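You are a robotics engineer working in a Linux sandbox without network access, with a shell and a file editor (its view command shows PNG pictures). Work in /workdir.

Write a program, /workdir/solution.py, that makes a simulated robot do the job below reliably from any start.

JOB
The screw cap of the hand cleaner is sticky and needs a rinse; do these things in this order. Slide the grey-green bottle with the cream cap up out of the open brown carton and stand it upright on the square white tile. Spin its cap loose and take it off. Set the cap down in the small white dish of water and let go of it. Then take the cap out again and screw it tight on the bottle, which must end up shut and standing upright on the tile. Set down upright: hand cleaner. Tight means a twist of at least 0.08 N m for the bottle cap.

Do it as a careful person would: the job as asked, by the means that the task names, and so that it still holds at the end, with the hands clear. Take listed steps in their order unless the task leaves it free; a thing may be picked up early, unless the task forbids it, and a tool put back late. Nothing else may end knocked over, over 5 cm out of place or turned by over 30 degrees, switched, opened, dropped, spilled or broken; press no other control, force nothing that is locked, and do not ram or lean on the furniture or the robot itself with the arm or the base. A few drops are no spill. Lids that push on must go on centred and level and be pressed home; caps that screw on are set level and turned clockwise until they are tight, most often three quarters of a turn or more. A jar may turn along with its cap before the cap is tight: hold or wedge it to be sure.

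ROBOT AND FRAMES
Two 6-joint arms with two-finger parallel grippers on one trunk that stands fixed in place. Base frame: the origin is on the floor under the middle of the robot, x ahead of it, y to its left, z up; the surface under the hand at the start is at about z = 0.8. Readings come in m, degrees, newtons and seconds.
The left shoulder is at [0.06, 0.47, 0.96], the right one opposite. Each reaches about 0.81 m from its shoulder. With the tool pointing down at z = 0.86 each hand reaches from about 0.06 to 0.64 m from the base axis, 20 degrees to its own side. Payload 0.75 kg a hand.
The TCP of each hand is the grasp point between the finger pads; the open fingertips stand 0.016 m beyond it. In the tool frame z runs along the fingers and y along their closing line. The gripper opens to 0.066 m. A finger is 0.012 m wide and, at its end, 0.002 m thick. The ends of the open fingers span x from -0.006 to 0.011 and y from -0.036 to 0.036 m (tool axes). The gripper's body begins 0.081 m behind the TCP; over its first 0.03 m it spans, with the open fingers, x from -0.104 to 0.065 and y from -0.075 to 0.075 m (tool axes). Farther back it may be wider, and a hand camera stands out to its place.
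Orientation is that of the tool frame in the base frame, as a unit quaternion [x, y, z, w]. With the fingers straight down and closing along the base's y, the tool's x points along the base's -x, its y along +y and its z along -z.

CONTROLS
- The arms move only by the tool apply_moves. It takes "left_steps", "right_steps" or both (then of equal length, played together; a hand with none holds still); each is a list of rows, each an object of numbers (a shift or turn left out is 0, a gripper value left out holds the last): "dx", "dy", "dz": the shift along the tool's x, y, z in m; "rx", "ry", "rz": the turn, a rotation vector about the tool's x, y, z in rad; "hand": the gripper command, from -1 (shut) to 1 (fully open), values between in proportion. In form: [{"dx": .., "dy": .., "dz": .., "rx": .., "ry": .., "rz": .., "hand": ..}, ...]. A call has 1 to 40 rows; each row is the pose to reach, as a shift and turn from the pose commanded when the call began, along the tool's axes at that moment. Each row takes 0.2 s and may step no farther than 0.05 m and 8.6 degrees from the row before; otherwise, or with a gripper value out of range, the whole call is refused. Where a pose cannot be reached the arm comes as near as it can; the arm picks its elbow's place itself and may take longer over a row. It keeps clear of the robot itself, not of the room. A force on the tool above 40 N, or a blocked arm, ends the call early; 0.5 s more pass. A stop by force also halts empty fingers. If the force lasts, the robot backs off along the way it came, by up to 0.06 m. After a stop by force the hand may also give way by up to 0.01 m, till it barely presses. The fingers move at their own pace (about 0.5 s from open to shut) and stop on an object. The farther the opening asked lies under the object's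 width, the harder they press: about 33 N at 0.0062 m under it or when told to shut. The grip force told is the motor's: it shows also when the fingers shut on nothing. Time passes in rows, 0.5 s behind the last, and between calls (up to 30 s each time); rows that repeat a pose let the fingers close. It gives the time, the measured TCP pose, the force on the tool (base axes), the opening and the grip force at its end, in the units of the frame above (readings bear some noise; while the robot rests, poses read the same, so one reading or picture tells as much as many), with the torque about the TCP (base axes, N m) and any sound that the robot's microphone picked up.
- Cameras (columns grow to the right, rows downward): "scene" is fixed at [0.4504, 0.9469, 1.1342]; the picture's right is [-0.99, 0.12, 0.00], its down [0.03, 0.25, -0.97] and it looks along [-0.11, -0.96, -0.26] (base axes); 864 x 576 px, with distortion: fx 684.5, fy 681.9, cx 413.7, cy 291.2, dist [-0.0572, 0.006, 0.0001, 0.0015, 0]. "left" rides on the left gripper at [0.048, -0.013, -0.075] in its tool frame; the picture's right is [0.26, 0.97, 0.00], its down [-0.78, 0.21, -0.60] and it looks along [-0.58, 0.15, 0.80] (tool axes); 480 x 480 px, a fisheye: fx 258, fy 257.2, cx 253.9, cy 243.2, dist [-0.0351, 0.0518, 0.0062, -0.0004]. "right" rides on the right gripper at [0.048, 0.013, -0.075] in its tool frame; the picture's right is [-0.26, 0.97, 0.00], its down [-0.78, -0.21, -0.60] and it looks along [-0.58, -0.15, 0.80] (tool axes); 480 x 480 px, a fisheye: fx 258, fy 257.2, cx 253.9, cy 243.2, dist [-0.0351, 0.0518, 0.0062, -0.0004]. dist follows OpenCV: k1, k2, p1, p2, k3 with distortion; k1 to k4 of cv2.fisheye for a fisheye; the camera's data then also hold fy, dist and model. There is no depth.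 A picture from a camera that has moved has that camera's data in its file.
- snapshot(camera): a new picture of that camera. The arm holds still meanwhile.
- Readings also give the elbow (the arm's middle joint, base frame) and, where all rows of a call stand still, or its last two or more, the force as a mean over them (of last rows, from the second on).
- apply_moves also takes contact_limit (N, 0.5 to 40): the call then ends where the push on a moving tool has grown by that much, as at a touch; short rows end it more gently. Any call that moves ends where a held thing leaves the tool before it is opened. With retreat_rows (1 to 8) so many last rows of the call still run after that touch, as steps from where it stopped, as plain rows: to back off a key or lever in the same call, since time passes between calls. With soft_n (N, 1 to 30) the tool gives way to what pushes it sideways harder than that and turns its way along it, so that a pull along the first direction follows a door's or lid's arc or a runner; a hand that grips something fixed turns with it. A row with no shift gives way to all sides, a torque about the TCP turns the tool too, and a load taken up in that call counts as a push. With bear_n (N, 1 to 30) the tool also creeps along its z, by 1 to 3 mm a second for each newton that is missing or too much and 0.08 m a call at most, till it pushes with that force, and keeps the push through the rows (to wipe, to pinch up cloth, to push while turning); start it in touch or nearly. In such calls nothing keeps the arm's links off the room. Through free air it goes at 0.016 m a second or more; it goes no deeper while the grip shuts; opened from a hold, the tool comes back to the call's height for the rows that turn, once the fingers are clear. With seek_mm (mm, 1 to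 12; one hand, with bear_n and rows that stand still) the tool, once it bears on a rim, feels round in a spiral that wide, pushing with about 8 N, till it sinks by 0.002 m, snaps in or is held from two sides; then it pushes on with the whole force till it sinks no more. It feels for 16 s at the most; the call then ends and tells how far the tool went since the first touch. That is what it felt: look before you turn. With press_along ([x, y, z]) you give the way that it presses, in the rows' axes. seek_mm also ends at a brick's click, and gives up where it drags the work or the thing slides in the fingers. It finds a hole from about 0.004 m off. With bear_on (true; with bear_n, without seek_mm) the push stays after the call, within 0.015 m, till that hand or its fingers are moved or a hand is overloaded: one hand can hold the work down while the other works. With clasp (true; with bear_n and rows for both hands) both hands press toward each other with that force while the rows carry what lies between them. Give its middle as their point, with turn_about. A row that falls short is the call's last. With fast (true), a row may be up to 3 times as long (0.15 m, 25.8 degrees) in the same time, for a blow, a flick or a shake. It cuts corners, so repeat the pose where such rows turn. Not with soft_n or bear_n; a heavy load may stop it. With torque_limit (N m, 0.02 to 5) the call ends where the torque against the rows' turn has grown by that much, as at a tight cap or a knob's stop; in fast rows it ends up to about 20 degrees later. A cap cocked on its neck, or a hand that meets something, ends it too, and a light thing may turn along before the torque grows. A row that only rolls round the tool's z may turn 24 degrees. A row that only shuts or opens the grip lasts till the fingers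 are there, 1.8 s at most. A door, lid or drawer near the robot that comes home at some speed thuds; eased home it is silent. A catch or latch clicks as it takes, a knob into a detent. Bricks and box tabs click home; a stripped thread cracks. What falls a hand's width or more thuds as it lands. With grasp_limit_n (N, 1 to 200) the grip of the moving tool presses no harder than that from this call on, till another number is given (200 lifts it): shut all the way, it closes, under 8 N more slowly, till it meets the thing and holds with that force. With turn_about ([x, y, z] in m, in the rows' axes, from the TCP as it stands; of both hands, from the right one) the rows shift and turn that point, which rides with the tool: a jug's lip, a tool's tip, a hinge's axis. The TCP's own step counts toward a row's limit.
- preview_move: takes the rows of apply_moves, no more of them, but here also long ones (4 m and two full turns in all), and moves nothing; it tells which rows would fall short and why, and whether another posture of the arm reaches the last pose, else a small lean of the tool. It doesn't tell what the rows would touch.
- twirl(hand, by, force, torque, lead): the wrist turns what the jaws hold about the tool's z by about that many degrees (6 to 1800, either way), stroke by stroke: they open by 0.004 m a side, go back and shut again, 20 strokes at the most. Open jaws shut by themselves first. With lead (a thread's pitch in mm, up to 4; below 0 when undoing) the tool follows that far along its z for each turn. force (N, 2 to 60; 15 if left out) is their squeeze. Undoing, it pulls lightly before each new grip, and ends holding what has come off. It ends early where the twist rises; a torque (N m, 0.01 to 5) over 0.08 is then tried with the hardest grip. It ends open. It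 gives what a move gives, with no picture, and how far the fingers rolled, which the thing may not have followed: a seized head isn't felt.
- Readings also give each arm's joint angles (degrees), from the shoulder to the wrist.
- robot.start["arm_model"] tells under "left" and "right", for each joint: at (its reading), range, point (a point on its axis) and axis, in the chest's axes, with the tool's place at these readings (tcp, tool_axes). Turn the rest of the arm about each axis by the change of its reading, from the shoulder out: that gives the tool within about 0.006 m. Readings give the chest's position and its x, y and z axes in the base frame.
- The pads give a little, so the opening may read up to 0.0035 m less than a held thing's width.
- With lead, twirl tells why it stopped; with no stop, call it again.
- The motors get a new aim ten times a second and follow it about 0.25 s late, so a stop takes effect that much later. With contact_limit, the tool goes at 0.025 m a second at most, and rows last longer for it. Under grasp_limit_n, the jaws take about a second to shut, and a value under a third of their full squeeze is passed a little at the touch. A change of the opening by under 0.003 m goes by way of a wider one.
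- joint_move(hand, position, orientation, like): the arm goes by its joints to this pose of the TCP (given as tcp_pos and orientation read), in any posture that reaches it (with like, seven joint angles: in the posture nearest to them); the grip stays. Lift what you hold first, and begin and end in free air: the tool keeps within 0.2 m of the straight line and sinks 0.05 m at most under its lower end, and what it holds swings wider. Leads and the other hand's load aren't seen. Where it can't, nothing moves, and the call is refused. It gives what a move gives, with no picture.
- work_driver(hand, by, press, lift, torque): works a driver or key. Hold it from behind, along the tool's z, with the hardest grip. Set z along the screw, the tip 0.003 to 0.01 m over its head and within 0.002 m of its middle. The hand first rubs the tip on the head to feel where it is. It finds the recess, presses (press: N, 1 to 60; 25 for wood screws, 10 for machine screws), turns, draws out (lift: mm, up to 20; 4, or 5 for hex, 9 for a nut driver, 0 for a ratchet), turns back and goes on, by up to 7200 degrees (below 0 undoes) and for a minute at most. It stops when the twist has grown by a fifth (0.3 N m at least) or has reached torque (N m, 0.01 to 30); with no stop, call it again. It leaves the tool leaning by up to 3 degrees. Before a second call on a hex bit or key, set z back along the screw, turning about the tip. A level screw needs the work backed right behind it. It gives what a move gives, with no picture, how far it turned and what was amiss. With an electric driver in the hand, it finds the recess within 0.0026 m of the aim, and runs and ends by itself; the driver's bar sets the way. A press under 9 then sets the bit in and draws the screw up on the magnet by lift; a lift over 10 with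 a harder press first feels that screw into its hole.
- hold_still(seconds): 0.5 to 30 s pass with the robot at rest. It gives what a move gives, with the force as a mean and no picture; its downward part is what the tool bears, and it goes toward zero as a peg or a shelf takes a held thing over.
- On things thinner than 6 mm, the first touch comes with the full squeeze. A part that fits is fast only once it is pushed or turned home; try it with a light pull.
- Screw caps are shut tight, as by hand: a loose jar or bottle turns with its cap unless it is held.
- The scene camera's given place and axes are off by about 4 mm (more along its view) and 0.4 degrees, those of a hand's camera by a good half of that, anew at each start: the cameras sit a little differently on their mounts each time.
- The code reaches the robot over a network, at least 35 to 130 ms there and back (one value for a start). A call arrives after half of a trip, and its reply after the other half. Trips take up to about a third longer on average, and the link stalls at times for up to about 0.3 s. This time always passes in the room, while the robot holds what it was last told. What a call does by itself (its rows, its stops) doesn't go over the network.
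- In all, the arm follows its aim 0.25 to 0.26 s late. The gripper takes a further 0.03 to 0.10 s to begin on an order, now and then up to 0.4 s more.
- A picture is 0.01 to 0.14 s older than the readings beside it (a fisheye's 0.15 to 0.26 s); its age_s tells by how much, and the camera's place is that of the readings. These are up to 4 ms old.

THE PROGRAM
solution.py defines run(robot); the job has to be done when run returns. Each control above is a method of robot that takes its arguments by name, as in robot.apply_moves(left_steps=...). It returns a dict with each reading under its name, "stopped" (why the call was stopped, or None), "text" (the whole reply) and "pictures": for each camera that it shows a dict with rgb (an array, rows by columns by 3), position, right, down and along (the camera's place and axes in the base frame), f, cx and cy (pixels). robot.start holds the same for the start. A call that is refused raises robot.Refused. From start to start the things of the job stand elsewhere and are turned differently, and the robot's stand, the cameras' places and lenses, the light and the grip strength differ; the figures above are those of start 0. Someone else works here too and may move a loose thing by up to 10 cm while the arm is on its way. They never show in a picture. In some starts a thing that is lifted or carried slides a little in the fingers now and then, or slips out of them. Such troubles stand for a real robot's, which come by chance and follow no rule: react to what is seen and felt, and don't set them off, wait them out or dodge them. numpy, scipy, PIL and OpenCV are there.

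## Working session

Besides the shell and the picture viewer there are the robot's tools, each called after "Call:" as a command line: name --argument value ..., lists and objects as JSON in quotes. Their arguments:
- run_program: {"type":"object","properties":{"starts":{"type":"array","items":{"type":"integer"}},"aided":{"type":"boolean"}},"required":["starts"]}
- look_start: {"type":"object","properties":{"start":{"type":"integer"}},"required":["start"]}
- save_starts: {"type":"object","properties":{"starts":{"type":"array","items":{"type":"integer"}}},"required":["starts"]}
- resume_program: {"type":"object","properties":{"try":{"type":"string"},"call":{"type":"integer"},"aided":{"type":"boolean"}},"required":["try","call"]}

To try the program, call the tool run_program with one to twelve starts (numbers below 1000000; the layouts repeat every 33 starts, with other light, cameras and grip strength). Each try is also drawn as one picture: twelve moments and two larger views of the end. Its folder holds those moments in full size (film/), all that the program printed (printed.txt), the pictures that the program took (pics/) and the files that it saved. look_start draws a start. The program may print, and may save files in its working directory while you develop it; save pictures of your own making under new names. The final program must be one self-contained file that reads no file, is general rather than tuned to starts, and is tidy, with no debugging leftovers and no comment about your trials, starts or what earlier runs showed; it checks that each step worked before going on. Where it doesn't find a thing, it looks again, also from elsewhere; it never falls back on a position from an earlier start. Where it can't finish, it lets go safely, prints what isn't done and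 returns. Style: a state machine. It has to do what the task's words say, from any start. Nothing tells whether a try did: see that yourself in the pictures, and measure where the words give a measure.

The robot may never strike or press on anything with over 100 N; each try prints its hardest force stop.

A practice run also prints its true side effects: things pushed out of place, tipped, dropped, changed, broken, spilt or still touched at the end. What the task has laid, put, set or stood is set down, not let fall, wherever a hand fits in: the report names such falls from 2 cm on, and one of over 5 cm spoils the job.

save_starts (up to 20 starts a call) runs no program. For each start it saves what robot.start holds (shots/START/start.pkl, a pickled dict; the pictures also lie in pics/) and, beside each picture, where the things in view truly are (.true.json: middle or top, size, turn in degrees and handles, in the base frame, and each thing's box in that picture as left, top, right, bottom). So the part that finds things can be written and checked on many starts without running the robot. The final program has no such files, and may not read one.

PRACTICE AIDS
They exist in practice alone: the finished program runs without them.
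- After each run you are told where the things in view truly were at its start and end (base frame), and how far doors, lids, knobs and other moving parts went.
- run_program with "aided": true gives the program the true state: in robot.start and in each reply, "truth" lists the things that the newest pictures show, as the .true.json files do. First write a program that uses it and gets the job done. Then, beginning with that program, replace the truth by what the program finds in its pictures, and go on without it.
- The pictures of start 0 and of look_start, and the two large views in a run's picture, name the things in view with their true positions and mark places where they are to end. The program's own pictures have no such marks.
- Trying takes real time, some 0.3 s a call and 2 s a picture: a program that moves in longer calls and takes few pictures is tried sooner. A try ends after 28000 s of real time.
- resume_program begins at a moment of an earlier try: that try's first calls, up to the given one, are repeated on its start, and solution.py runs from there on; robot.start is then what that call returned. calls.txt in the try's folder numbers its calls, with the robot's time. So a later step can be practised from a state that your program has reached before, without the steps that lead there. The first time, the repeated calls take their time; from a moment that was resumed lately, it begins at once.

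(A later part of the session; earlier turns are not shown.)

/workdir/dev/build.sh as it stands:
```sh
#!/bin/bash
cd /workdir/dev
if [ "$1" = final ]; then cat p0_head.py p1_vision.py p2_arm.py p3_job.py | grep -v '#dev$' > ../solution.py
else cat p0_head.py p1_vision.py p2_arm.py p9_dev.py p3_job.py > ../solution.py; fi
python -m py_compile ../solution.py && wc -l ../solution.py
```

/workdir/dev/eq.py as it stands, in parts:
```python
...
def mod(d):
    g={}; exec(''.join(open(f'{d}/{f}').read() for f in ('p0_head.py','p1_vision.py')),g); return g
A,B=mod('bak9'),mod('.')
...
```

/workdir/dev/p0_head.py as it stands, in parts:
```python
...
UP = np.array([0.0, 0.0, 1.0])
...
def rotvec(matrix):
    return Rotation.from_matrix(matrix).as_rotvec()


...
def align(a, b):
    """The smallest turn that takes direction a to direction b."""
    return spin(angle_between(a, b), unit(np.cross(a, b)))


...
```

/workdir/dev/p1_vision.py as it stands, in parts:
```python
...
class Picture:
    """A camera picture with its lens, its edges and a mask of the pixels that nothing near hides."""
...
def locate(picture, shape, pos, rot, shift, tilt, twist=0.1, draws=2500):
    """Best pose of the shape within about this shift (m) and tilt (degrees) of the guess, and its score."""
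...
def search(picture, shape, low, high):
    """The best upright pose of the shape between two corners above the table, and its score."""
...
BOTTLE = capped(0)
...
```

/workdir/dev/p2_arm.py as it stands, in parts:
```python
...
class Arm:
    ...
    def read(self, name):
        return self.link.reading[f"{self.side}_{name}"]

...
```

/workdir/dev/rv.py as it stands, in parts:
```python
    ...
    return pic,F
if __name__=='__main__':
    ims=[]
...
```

```bash
cd /workdir/runs/045_start62017; ls; cat printed.txt | head -30; sed -n 175,260p calls.txt | cut -c1-170; cat /workdir/dev/pv.py; cat /workdir/dev/mk_resume.sh
```

```text
calls.txt
film
film.png
pics
printed.txt
solution.py
Setback: lost sight of what the hand works on.
Setback: lost sight of what the hand works on.
The cap is rinsed and tight, and the bottle stands on the tile.
175 299.8 s apply_moves
176 299.8 s snapshot
177 301.5 s apply_moves
178 304.1 s apply_moves
179 304.2 s snapshot
180 308.0 s apply_moves
181 308.1 s snapshot
182 313.6 s apply_moves
183 316.6 s apply_moves
184 318.4 s apply_moves
185 319.8 s apply_moves
186 319.9 s snapshot
187 322.6 s apply_moves
188 324.0 s apply_moves
189 324.1 s snapshot
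190 325.7 s apply_moves
191 325.8 s snapshot
192 327.5 s apply_moves
193 328.9 s apply_moves
194 331.3 s apply_moves
195 331.4 s snapshot
196 333.3 s apply_moves
197 333.4 s snapshot
198 334.9 s apply_moves
199 335.0 s snapshot
200 336.5 s apply_moves
201 337.9 s apply_moves
202 338.0 s snapshot
203 339.9 s apply_moves
204 340.0 s snapshot
205 341.5 s apply_moves
206 342.9 s apply_moves
207 343.0 s snapshot
208 344.5 s apply_moves
209 347.5 s apply_moves
210 350.7 s apply_moves
211 354.1 s apply_moves
212 357.1 s apply_moves
213 358.5 s apply_moves
214 358.6 s snapshot
215 360.8 s apply_moves
216 360.9 s snapshot
217 362.5 s apply_moves
218 363.9 s apply_moves
219 365.3 s apply_moves
220 366.7 s apply_moves
221 366.8 s snapshot
222 368.4 s apply_moves
223 368.5 s snapshot
224 370.2 s apply_moves
225 370.3 s snapshot
226 372.3 s apply_moves
227 372.4 s snapshot
228 374.1 s apply_moves
229 375.9 s apply_moves
230 377.3 s apply_moves
231 379.3 s apply_moves
232 380.8 s apply_moves
233 382.1 s apply_moves
234 382.2 s snapshot
235 383.9 s apply_moves
236 384.0 s snapshot
237 387.5 s apply_moves
238 387.5 s snapshot
239 389.2 s apply_moves
240 389.3 s snapshot
241 389.6 s snapshot
242 392.4 s apply_moves
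243 395.4 s apply_moves
244 397.4 s apply_moves
245 400.8 s apply_moves
246 400.9 s snapshot
247 403.9 s apply_moves
248 406.9 s apply_moves
249 409.0 s apply_moves
250 412.2 s apply_moves
251 412.2 s snapshot
252 415.3 s apply_moves
253 418.3 s apply_moves
254 420.3 s apply_moves
255 423.8 s apply_moves
256 423.8 s snapshot
257 426.7 s apply_moves
258 429.7 s apply_moves
259 431.7 s apply_moves
260 435.1 s apply_moves
import sys,os
from util import *
def load(run,i):
    D=f'/workdir/runs/{run}'; snaps=[int(l.split()[0]) for l in open(D+'/calls.txt') if 'snapshot' in l]
    f=[f for f in sorted(glob.glob(D+'/pics/*.png'),key=lambda f:int(os.path.basename(f).split('_')[0])) if '/000_' not in f][snaps.index(i)]; return cv2.imread(f)[:,:,::-1].copy()
ims=[]
for a in sys.argv[1:]:
    if '_' in a: run=a; continue
    im=load(run,int(a)); im=cv2.resize(im,(480,480*im.shape[0]//im.shape[1])); im=np.pad(im,((0,480-im.shape[0]),(0,0),(0,0))); cv2.putText(im,a,(5,20),0,0.6,(0,255,0),2); ims.append(im)
grid(ims,4,'/workdir/v/a.jpg')
#!/bin/bash
# mk_resume.sh RUN CALL "python lines that set job fields and state"
cd /workdir/dev; ./build.sh >/dev/null
python - "$1" "$2" "$3" <<'PY'
import sys,pickle,re,numpy as np
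run,n=sys.argv[1],int(sys.argv[2]); D=f'/workdir/runs/{run}'
log,fits=pickle.load(open(D+'/log.pkl','rb')); txt=open(D+'/out.txt').read()
st=pickle.load(open('/workdir/shots/0/start.pkl','rb')); st={k:st[k] for k in ('arm_model','chest position','chest axes')}
rd=[e[2] for e in log if e[0]<=n and 'left_tcp_pos' in e[2]][-1]
M=[[float(x)/1000 for x in m.split()] for m in re.findall(r'mount \[(.*?)\]',txt)]
B=[f for f in fits if f[0]<=n and f[1] in('BOTTLE','BODY')][-1]; T=[f for f in fits if f[0]<=n and f[1]=='TILE'][-1]
s=open('/workdir/solution.py').read()
s=s.replace("    job = Job(robot)\n",f"    robot.start = {{**{st!r}, **{rd!r}, **robot.start}}\n    job = Job(robot)\n")
pre=f"""job.arms['left'].mount, job.arms['right'].mount = np.array({M[:2]})
job.bottle = np.array({B[5].tolist()}); job.level = align(UP, np.array({B[6][:,2].tolist()})); job.cap = job.bottle; job.tight_gap = 0
job.tile, job.tile_rot = np.array({T[5].tolist()}), np.array({T[6].tolist()}); job.freed = job.stood = True
"""
s=s.replace("    state = job.prepare\n","".join("    "+l+"\n" for l in (pre+sys.argv[3]).split("\n")))
open('/workdir/solution.py','w').write(s)
PY
python -m py_compile ../solution.py
```

```bash
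cd /workdir/dev; python pv.py 045_start62017 207 214 216 221 223 225 227 234 236 238 240 246; sed -n 260,330p /workdir/runs/045_start62017/calls.txt | awk '{printf "%s:%s ", $1, substr($4,1,1)}'
```

```text
260:a 261:s 262:a 263:a 264:a 265:a 266:s 267:a 268:a 269:a 270:a 271:s 272:a 273:a 274:a 275:s 276:a 277:a 278:a 279:a 280:a 281:a 282:s 283:a 284:s 285:a 286:a 287:a 288:a 289:a 290:a 291:s 292:a 293:a 294:a 295:s 296:a 297:a 298:a 299:a 300:a 301:a 302:s 303:a 304:s 305:a 306:a 307:a 308:a 309:a 310:a 311:a 312:s 313:a 314:a 315:s 316:a 317:a 318:s 319:a 320:a 321:s 322:a 323:a 324:a 325:a 326:s 327:a 328:a 329:a 330:s 
```

View /workdir/v/a.jpg

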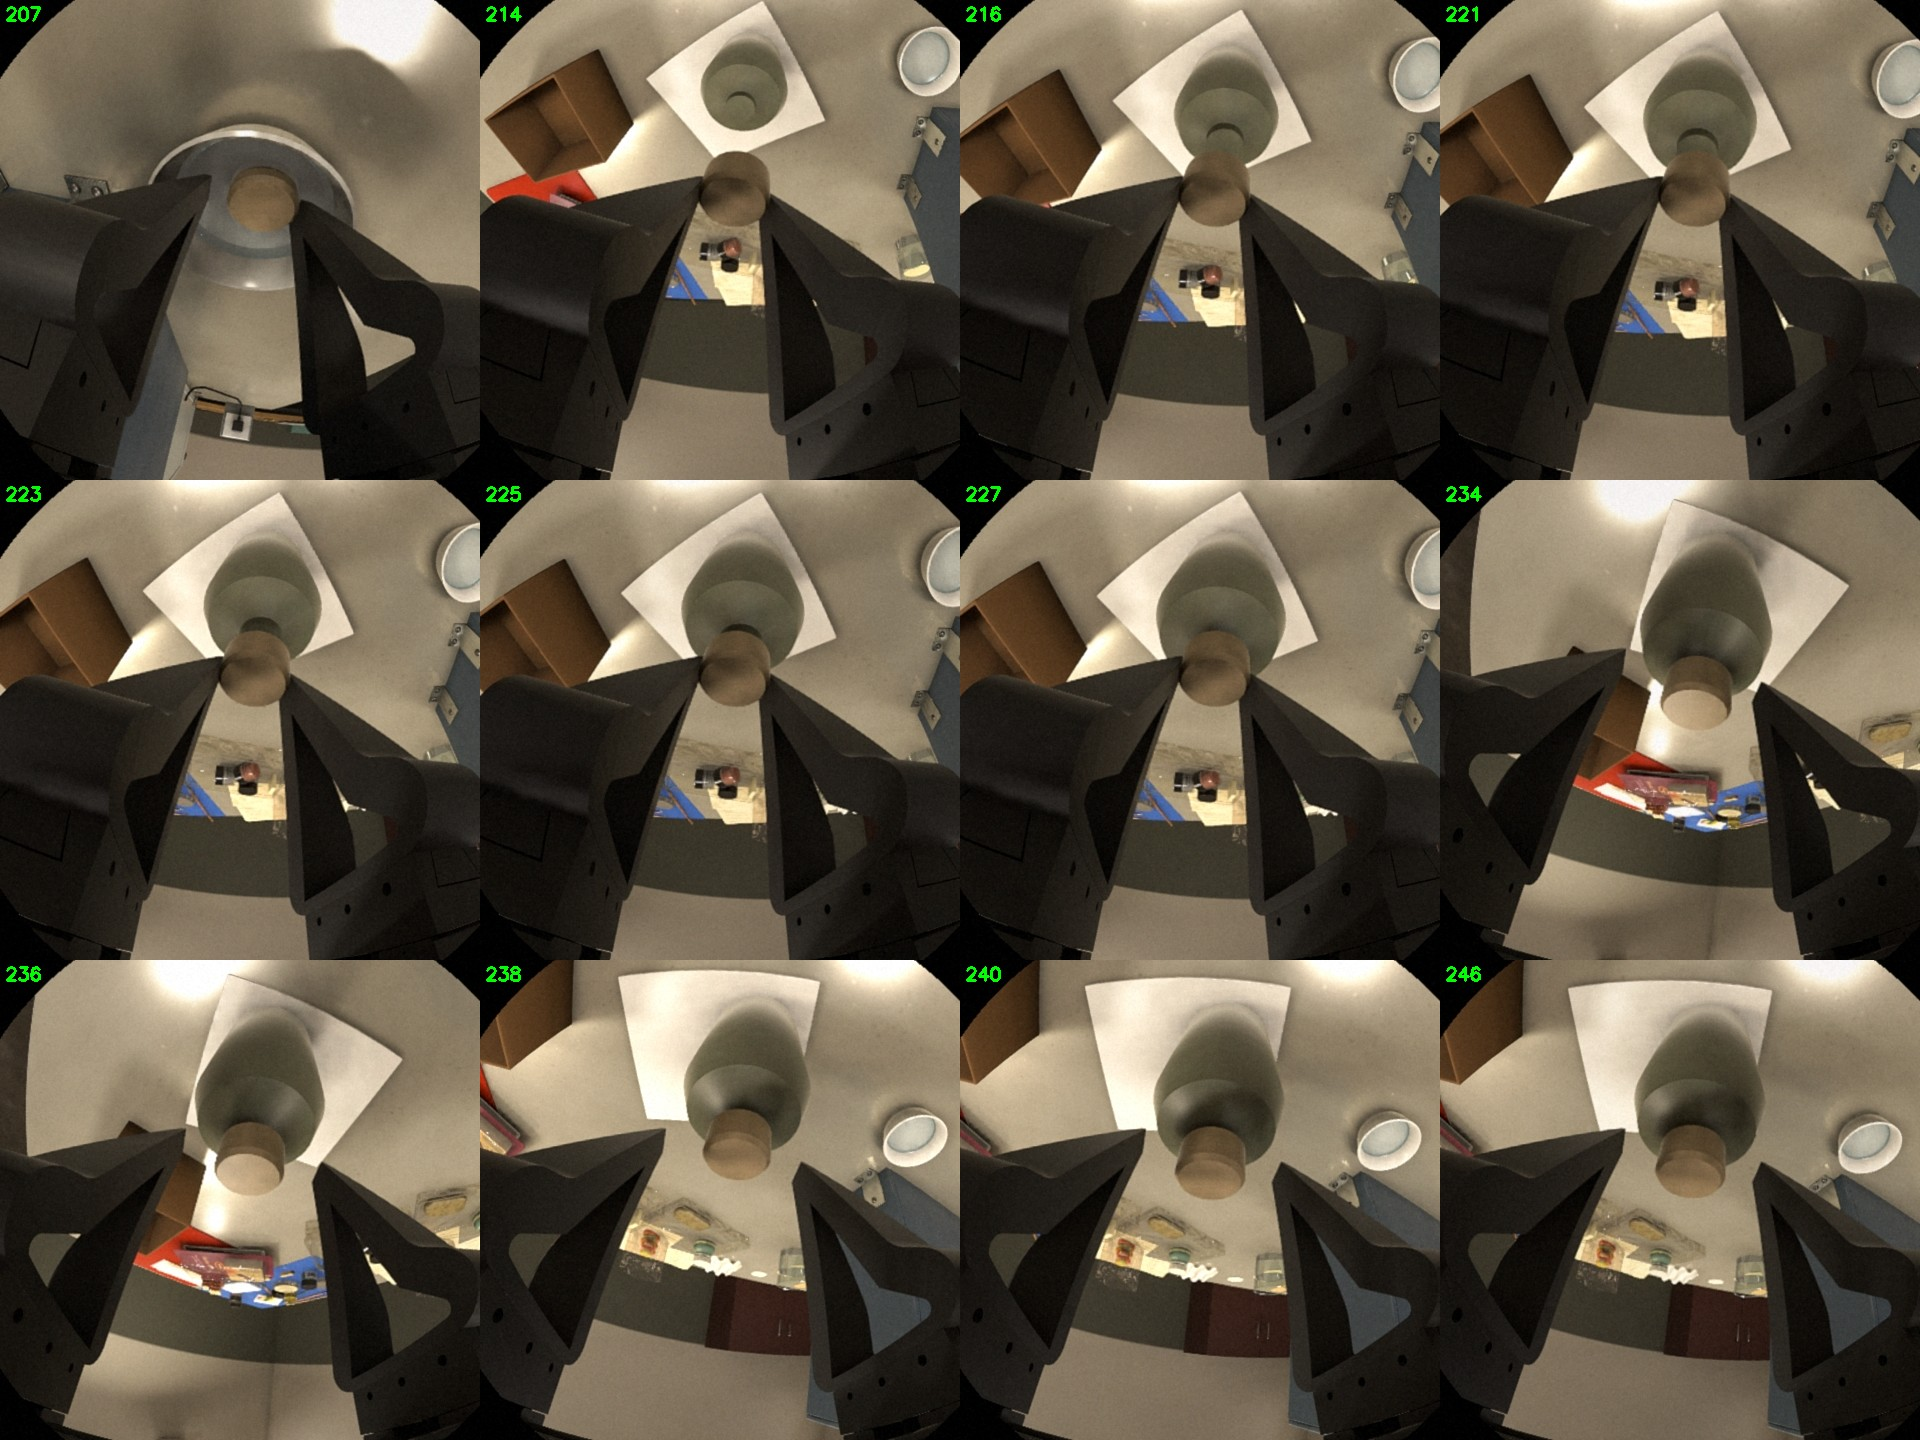

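```bash
cd /workdir/dev; sed -n 1,186p /workdir/runs/045_start62017/calls.txt | awk '{printf "%s:%s ", $1, substr($4,1,1)}'; echo; ls /workdir/runs/045_start62017/pics | grep png | tr '\n' ' ' | cut -c1-1500
```

```text
1:a 2:a 3:s 4:a 5:a 6:s 7:a 8:a 9:s 10:a 11:a 12:s 13:a 14:a 15:s 16:a 17:a 18:a 19:s 20:a 21:a 22:s 23:a 24:s 25:a 26:a 27:a 28:a 29:a 30:a 31:a 32:a 33:a 34:s 35:a 36:a 37:s 38:a 39:a 40:s 41:a 42:a 43:s 44:a 45:a 46:s 47:a 48:s 49:a 50:a 51:a 52:s 53:a 54:a 55:a 56:a 57:s 58:a 59:a 60:s 61:a 62:a 63:s 64:a 65:a 66:s 67:a 68:a 69:s 70:a 71:s 72:a 73:a 74:a 75:s 76:a 77:a 78:a 79:a 80:s 81:a 82:a 83:s 84:a 85:s 86:a 87:a 88:s 89:a 90:s 91:a 92:a 93:s 94:a 95:a 96:a 97:s 98:a 99:a 100:a 101:s 102:a 103:a 104:s 105:a 106:a 107:s 108:a 109:s 110:a 111:a 112:a 113:a 114:a 115:s 116:a 117:s 118:a 119:a 120:a 121:a 122:s 123:a 124:s 125:a 126:a 127:a 128:a 129:s 130:a 131:s 132:a 133:a 134:a 135:a 136:a 137:s 138:a 139:s 140:a 141:a 142:a 143:a 144:s 145:a 146:a 147:a 148:a 149:a 150:s 151:a 152:s 153:a 154:a 155:a 156:a 157:a 158:a 159:s 160:a 161:a 162:s 163:a 164:a 165:a 166:a 167:a 168:a 169:s 170:a 171:a 172:a 173:s 174:a 175:a 176:s 177:a 178:a 179:s 180:a 181:s 182:a 183:a 184:a 185:a 186:s 
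000_left.png 000_right.png 000_scene.png 004_right.png 008_left.png 012_left.png 016_left.png 019_left.png 024_left.png 028_right.png 030_right.png 044_left.png 048_left.png 052_left.png 055_left.png 059_left.png 061_left.png 066_left.png 072_left.png 076_left.png 079_left.png 083_left.png 086_left.png 089_left.png 093_left.png 099_left.png 104_left.png 106_left.png 109_left.png 112_left.png 115_left.png 120_left.png 124_left.png 128_left.png 131_left.png 133_left.png 140_left.png 142_left.png 148_left.png 150_left.png 156_left.png 158_left.png 165_left.png 167_left.png 173_left.png 180_left.png 182_left.png 190_left.png 193_left.png 201_left.png 205_left.png 209_left.png 212_left.png 214_left.png 220_left.png 223_left.png 225_left.png 230_left.png 232_left.png 234_left.png 237_left.png 239_left.png 242_left.png 250_left.png 252_left.png 257_left.png 259_left.png 262_left.png 264_left.png 271_left.png 273_left.png 275_left.png 277_left.png 278_left.png 284_left.png 289_left.png 295_left.png 300_left.png 306_left.png 311_left.png 316_left.png 323_left.png 325_left.png 333_left.png 337_left.png 344_left.png 346_left.png 355_left.png 358_left.png 361_left.png 365_left.png 370_left.png 374_left.png 384_left.png 
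```

```bash
cd /workdir/dev; python pv.py 045_start62017 28 2>/dev/null; python pv.py 045_start62017 22 24 34 37 40 43 46 48 52 57 60 63
```

```text
(no output)
```

View /workdir/v/a.jpg

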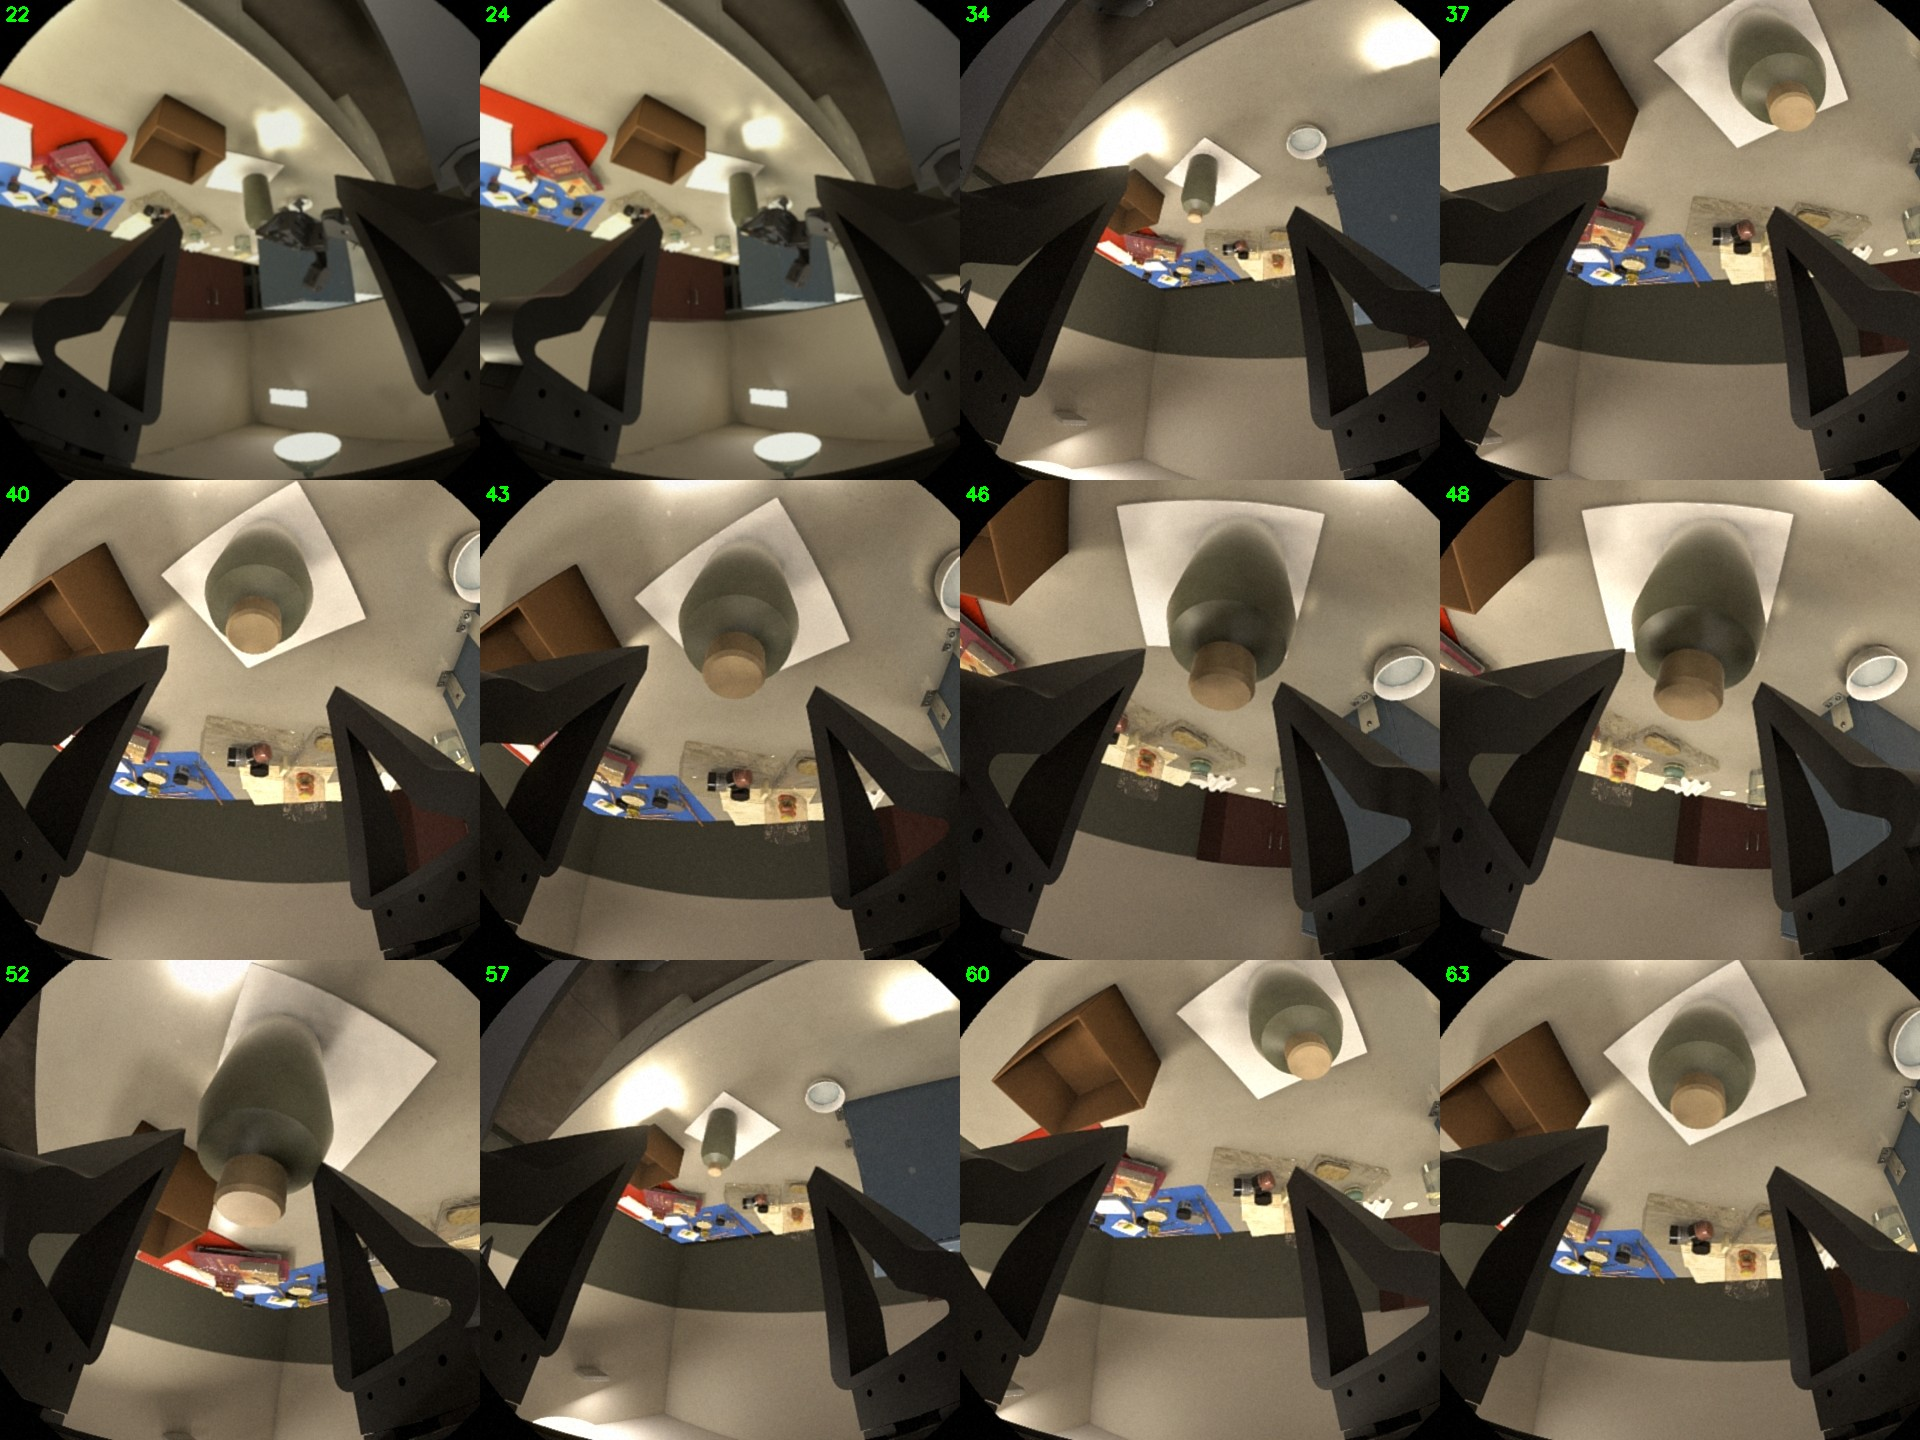

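```bash
cd /workdir/dev; cat util.py | head -40; cat /workdir/runs/045_start62017/pics/061_left.json | head -c 700; echo; cat > t39.py <<'E'
import sys,os,json,glob,cv2,numpy as np
exec(open('p0_head.py').read()+open('p1_vision.py').read())
np.set_printoptions(suppress=True,precision=1)
def load(run,i):
    D=f'/workdir/runs/{run}'; snaps=[int(l.split()[0]) for l in open(D+'/calls.txt') if 'snapshot' in l]
    f=[f for f in sorted(glob.glob(D+'/pics/*.png'),key=lambda f:int(os.path.basename(f).split('_')[0])) if '/000_' not in f][snaps.index(i)]
    d=json.load(open(f[:-4]+'.json')); d['rgb']=cv2.imread(f)[:,:,::-1].copy(); return d
if __name__=='__main__':
  prev=None
  for n in (43,46,48,52,66,69,71,75,80,88,91,93,97):
    P=Picture(load('045_start62017',n))
    guess=P.eye+0.1*P.axes[2]
    pos,rot,s=search(P,BOTTLE,(guess[0]-0.08,guess[1]-0.08,0.937),guess[:2]+0.08)
    line=f'{n} {pos*1000} {np.degrees(rotvec(align(UP,rot[:,2])))[:2]} {s:.2f}'
    if prev: line+=f'  jump {(pos-prev[0])*1000} '+' '.join(f'{locate(P,BOTTLE,*prev,sh,t,draws=dr)[2]:.2f}' for sh,t,dr in ((0.003,1.5,600),(0.007,3,3000)))
    print(line); prev=pos,align(UP,rot[:,2])
E
python t39.py
```

```text
import pickle,glob,json,numpy as np,cv2
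from scipy.spatial.transform import Rotation as Rot
def project(pic,P):
    P=np.asarray(P,float); A=np.array([pic['right'],pic['down'],pic['along']]); c=(P-pic['position'])@A.T
    x,y,z=c[...,0],c[...,1],c[...,2]; k=pic['dist']
    if pic['model']=='fisheye':
        r=np.hypot(x,y); t=np.arctan2(r,z); t2=t*t; td=t*(1+t2*(k[0]+t2*(k[1]+t2*(k[2]+t2*k[3])))); s=td/np.maximum(r,1e-9); u,v=x*s,y*s
    else:
        a,b=x/z,y/z; r2=a*a+b*b; g=1+r2*(k[0]+r2*(k[1]+r2*k[4])); u=a*g+2*k[2]*a*b+k[3]*(r2+2*a*a); v=b*g+k[2]*(r2+2*b*b)+2*k[3]*a*b
    return np.stack([u*pic['f']+pic['cx'],v*pic['fy']+pic['cy']],-1)
def tile_outline(t,n=20,z=0.806):
    a=np.radians(t['yaw']); R=np.array([[np.cos(a),-np.sin(a)],[np.sin(a),np.cos(a)]]); s=np.linspace(-1,1,n); o=np.ones(n)
    q=np.vstack([np.c_[s,-o],np.c_[o,s],np.c_[-s,o],np.c_[-o,-s]])*0.075
    return np.c_[q@R.T+t['centre'][:2],np.full(len(q),z)]
def circle(c,r,z,n=40):
    a=np.linspace(0,2*np.pi,n); return np.c_[c[0]+r*np.cos(a),c[1]+r*np.sin(a),np.full(n,z)]
def dots(im,uv,col=(255,0,0),s=1):
    for u,v in uv:
        if np.isfinite(u) and abs(u)<5e3 and abs(v)<5e3: cv2.circle(im,(int(round((u+.5)*s-.5)),int(round((v+.5)*s-.5))),1,col,-1)
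def grid(ims,n,path,w=None):
    ims=[cv2.resize(i,(w,int(w*i.shape[0]/i.shape[1])),interpolation=cv2.INTER_AREA) if w else i for i in ims]
    H=max(i.shape[0] for i in ims); W=max(i.shape[1] for i in ims)
    ims=[np.pad(i,((0,H-i.shape[0]),(0,W-i.shape[1]),(0,0))) for i in ims]
    while len(ims)%n: ims.append(np.zeros_like(ims[0]))
    cv2.imwrite(path,np.vstack([np.hstack(ims[i:i+n]) for i in range(0,len(ims),n)])[:,:,::-1],[cv2.IMWRITE_JPEG_QUALITY,90])
def thing(rep,name):
    for t in rep['truth']:
        if t['name']==name and 'centre' in t: return t
def lastrun(k=1): return sorted(glob.glob('/workdir/runs/*'))[-k]
{"position": [0.4767, 0.1332, 1.0039], "right": [-0.29, 0.9484, -0.1287], "down": [0.5142, 0.2679, 0.8148], "along": [0.8071, 0.1701, -0.5653], "f": 258.0, "cx": 253.9, "cy": 243.2, "fy": 257.2, "dist": [-0.0351, 0.0518, 0.0062, -0.0004], "model": "fisheye", "age_s": 0.205}
43 [547.5 143.7 944.7] [-4.1  1.5] 0.78
46 [547.3 144.5 939.9] [-2.8  2.9] 0.75  jump [-0.2  0.8 -4.8] 0.75 0.75
48 [547.  144.1 939.6] [-2.9  2.9] 0.76  jump [-0.4 -0.4 -0.3] 0.75 0.75
52 [551.4 148.5 949.7] [-4.3 -0.7] 0.70  jump [ 4.4  4.4 10.1] 0.71 0.70
66 [547.4 143.9 944.8] [-4.   1.8] 0.80  jump [-3.9 -4.6 -4.9] 0.78 0.78Traceback (most recent call last):
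  File "/workdir/dev/t39.py", line 14, in <module>
    line=f'{n} {pos*1000} {np.degrees(rotvec(align(UP,rot[:,2])))[:2]} {s:.2f}'
                ~~~^~~~~
TypeError: unsupported operand type(s) for *: 'NoneType' and 'int'
```

```bash
cd /workdir/dev; cat /workdir/runs/045_start62011/printed.txt | sort | uniq -c; sed -n 1,45p /workdir/runs/045_start62011/calls.txt | awk '{printf "%s:%s(%s) ", $1, substr($4,1,1),$2}'; echo; ls /workdir/runs/045_start62011/pics | grep png | head -24 | tr '\n' ' '; python - <<'E'
import pickle,json,glob
st=pickle.load(open('/workdir/shots/0/start.pkl','rb'))
print(st['arm_model']['left']['range'],st['arm_model']['right']['range'])
for t in json.load(open(sorted(glob.glob('/workdir/shots/0/pics/*scene*.true.json'))[0])):
    if any(k in t['name'] for k in ('bottle','carton','tile','dish','cabinet')): print({k:v for k,v in t.items() if k!='box'})
E
cd /workdir/runs/045_start62011/pics; python - <<'E'
import glob,cv2,numpy as np,os
fs=[f for f in sorted(glob.glob('*.png')) if not f.startswith('000')][3:11]
ims=[]
for f in fs:
    im=cv2.imread(f); im=cv2.resize(im,(480,480*im.shape[0]//im.shape[1])); im=np.pad(im,((0,480-im.shape[0]),(0,0),(0,0))); cv2.putText(im,f,(5,20),0,0.6,(0,255,0),2); ims.append(im)
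cv2.imwrite('/workdir/v/a.jpg',np.vstack([np.hstack(ims[:4]),np.hstack(ims[4:])]))
E
```

```text
      1 Not done: standing the bottle on the tile, rinsing the cap.
     11 Setback: cannot find the bottle and the tile.
      1 Setback: the arm was stopped (stopped in row 13 (right hand): the held thing left the tool; the commanded pose is now the measured one).
      1 Setback: the bottle is not where it was.
1:a(5.4) 2:a(8.8) 3:s(8.8) 4:a(15.6) 5:a(17.3) 6:s(17.4) 7:a(21.3) 8:a(23.1) 9:s(23.1) 10:a(25.3) 11:s(25.3) 12:a(26.9) 13:a(28.2) 14:a(29.6) 15:a(31.0) 16:s(31.0) 17:a(32.9) 18:a(34.3) 19:s(34.3) 20:a(36.0) 21:a(37.6) 22:a(40.0) 23:s(40.0) 24:a(43.3) 25:a(44.9) 26:a(48.6) 27:s(48.7) 28:s(52.0) 29:a(57.1) 30:s(57.1) 31:a(62.6) 32:s(62.7) 33:a(68.0) 34:s(68.1) 35:a(73.3) 36:s(73.4) 37:s(75.6) 38:a(79.5) 39:s(79.5) 40:s(81.9) 41:a(86.4) 42:s(86.5) 43:a(91.3) 44:s(91.4) 45:a(96.1) 
000_left.png 000_right.png 000_scene.png 004_right.png 008_right.png 012_right.png 014_right.png 020_right.png 024_right.png 029_right.png 034_right.png 035_left.png 038_right.png 041_left.png 044_right.png 047_left.png 048_scene.png 050_right.png 051_left.png 054_right.png 057_left.png 059_right.png 062_left.png 063_scene.png [[-175.0, 175.0], [-104.0, 70.0], [0.0, 0.0], [2.0, 178.0], [-175.0, 175.0], [-105.0, 126.0], [-175.0, 175.0]] [[-175.0, 175.0], [-104.0, 70.0], [0.0, 0.0], [2.0, 178.0], [-175.0, 175.0], [-105.0, 126.0], [-175.0, 175.0]]Traceback (most recent call last):
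  File "<stdin>", line 5, in <module>
  File "<stdin>", line 5, in <genexpr>
TypeError: string indices must be integers, not 'str'
```

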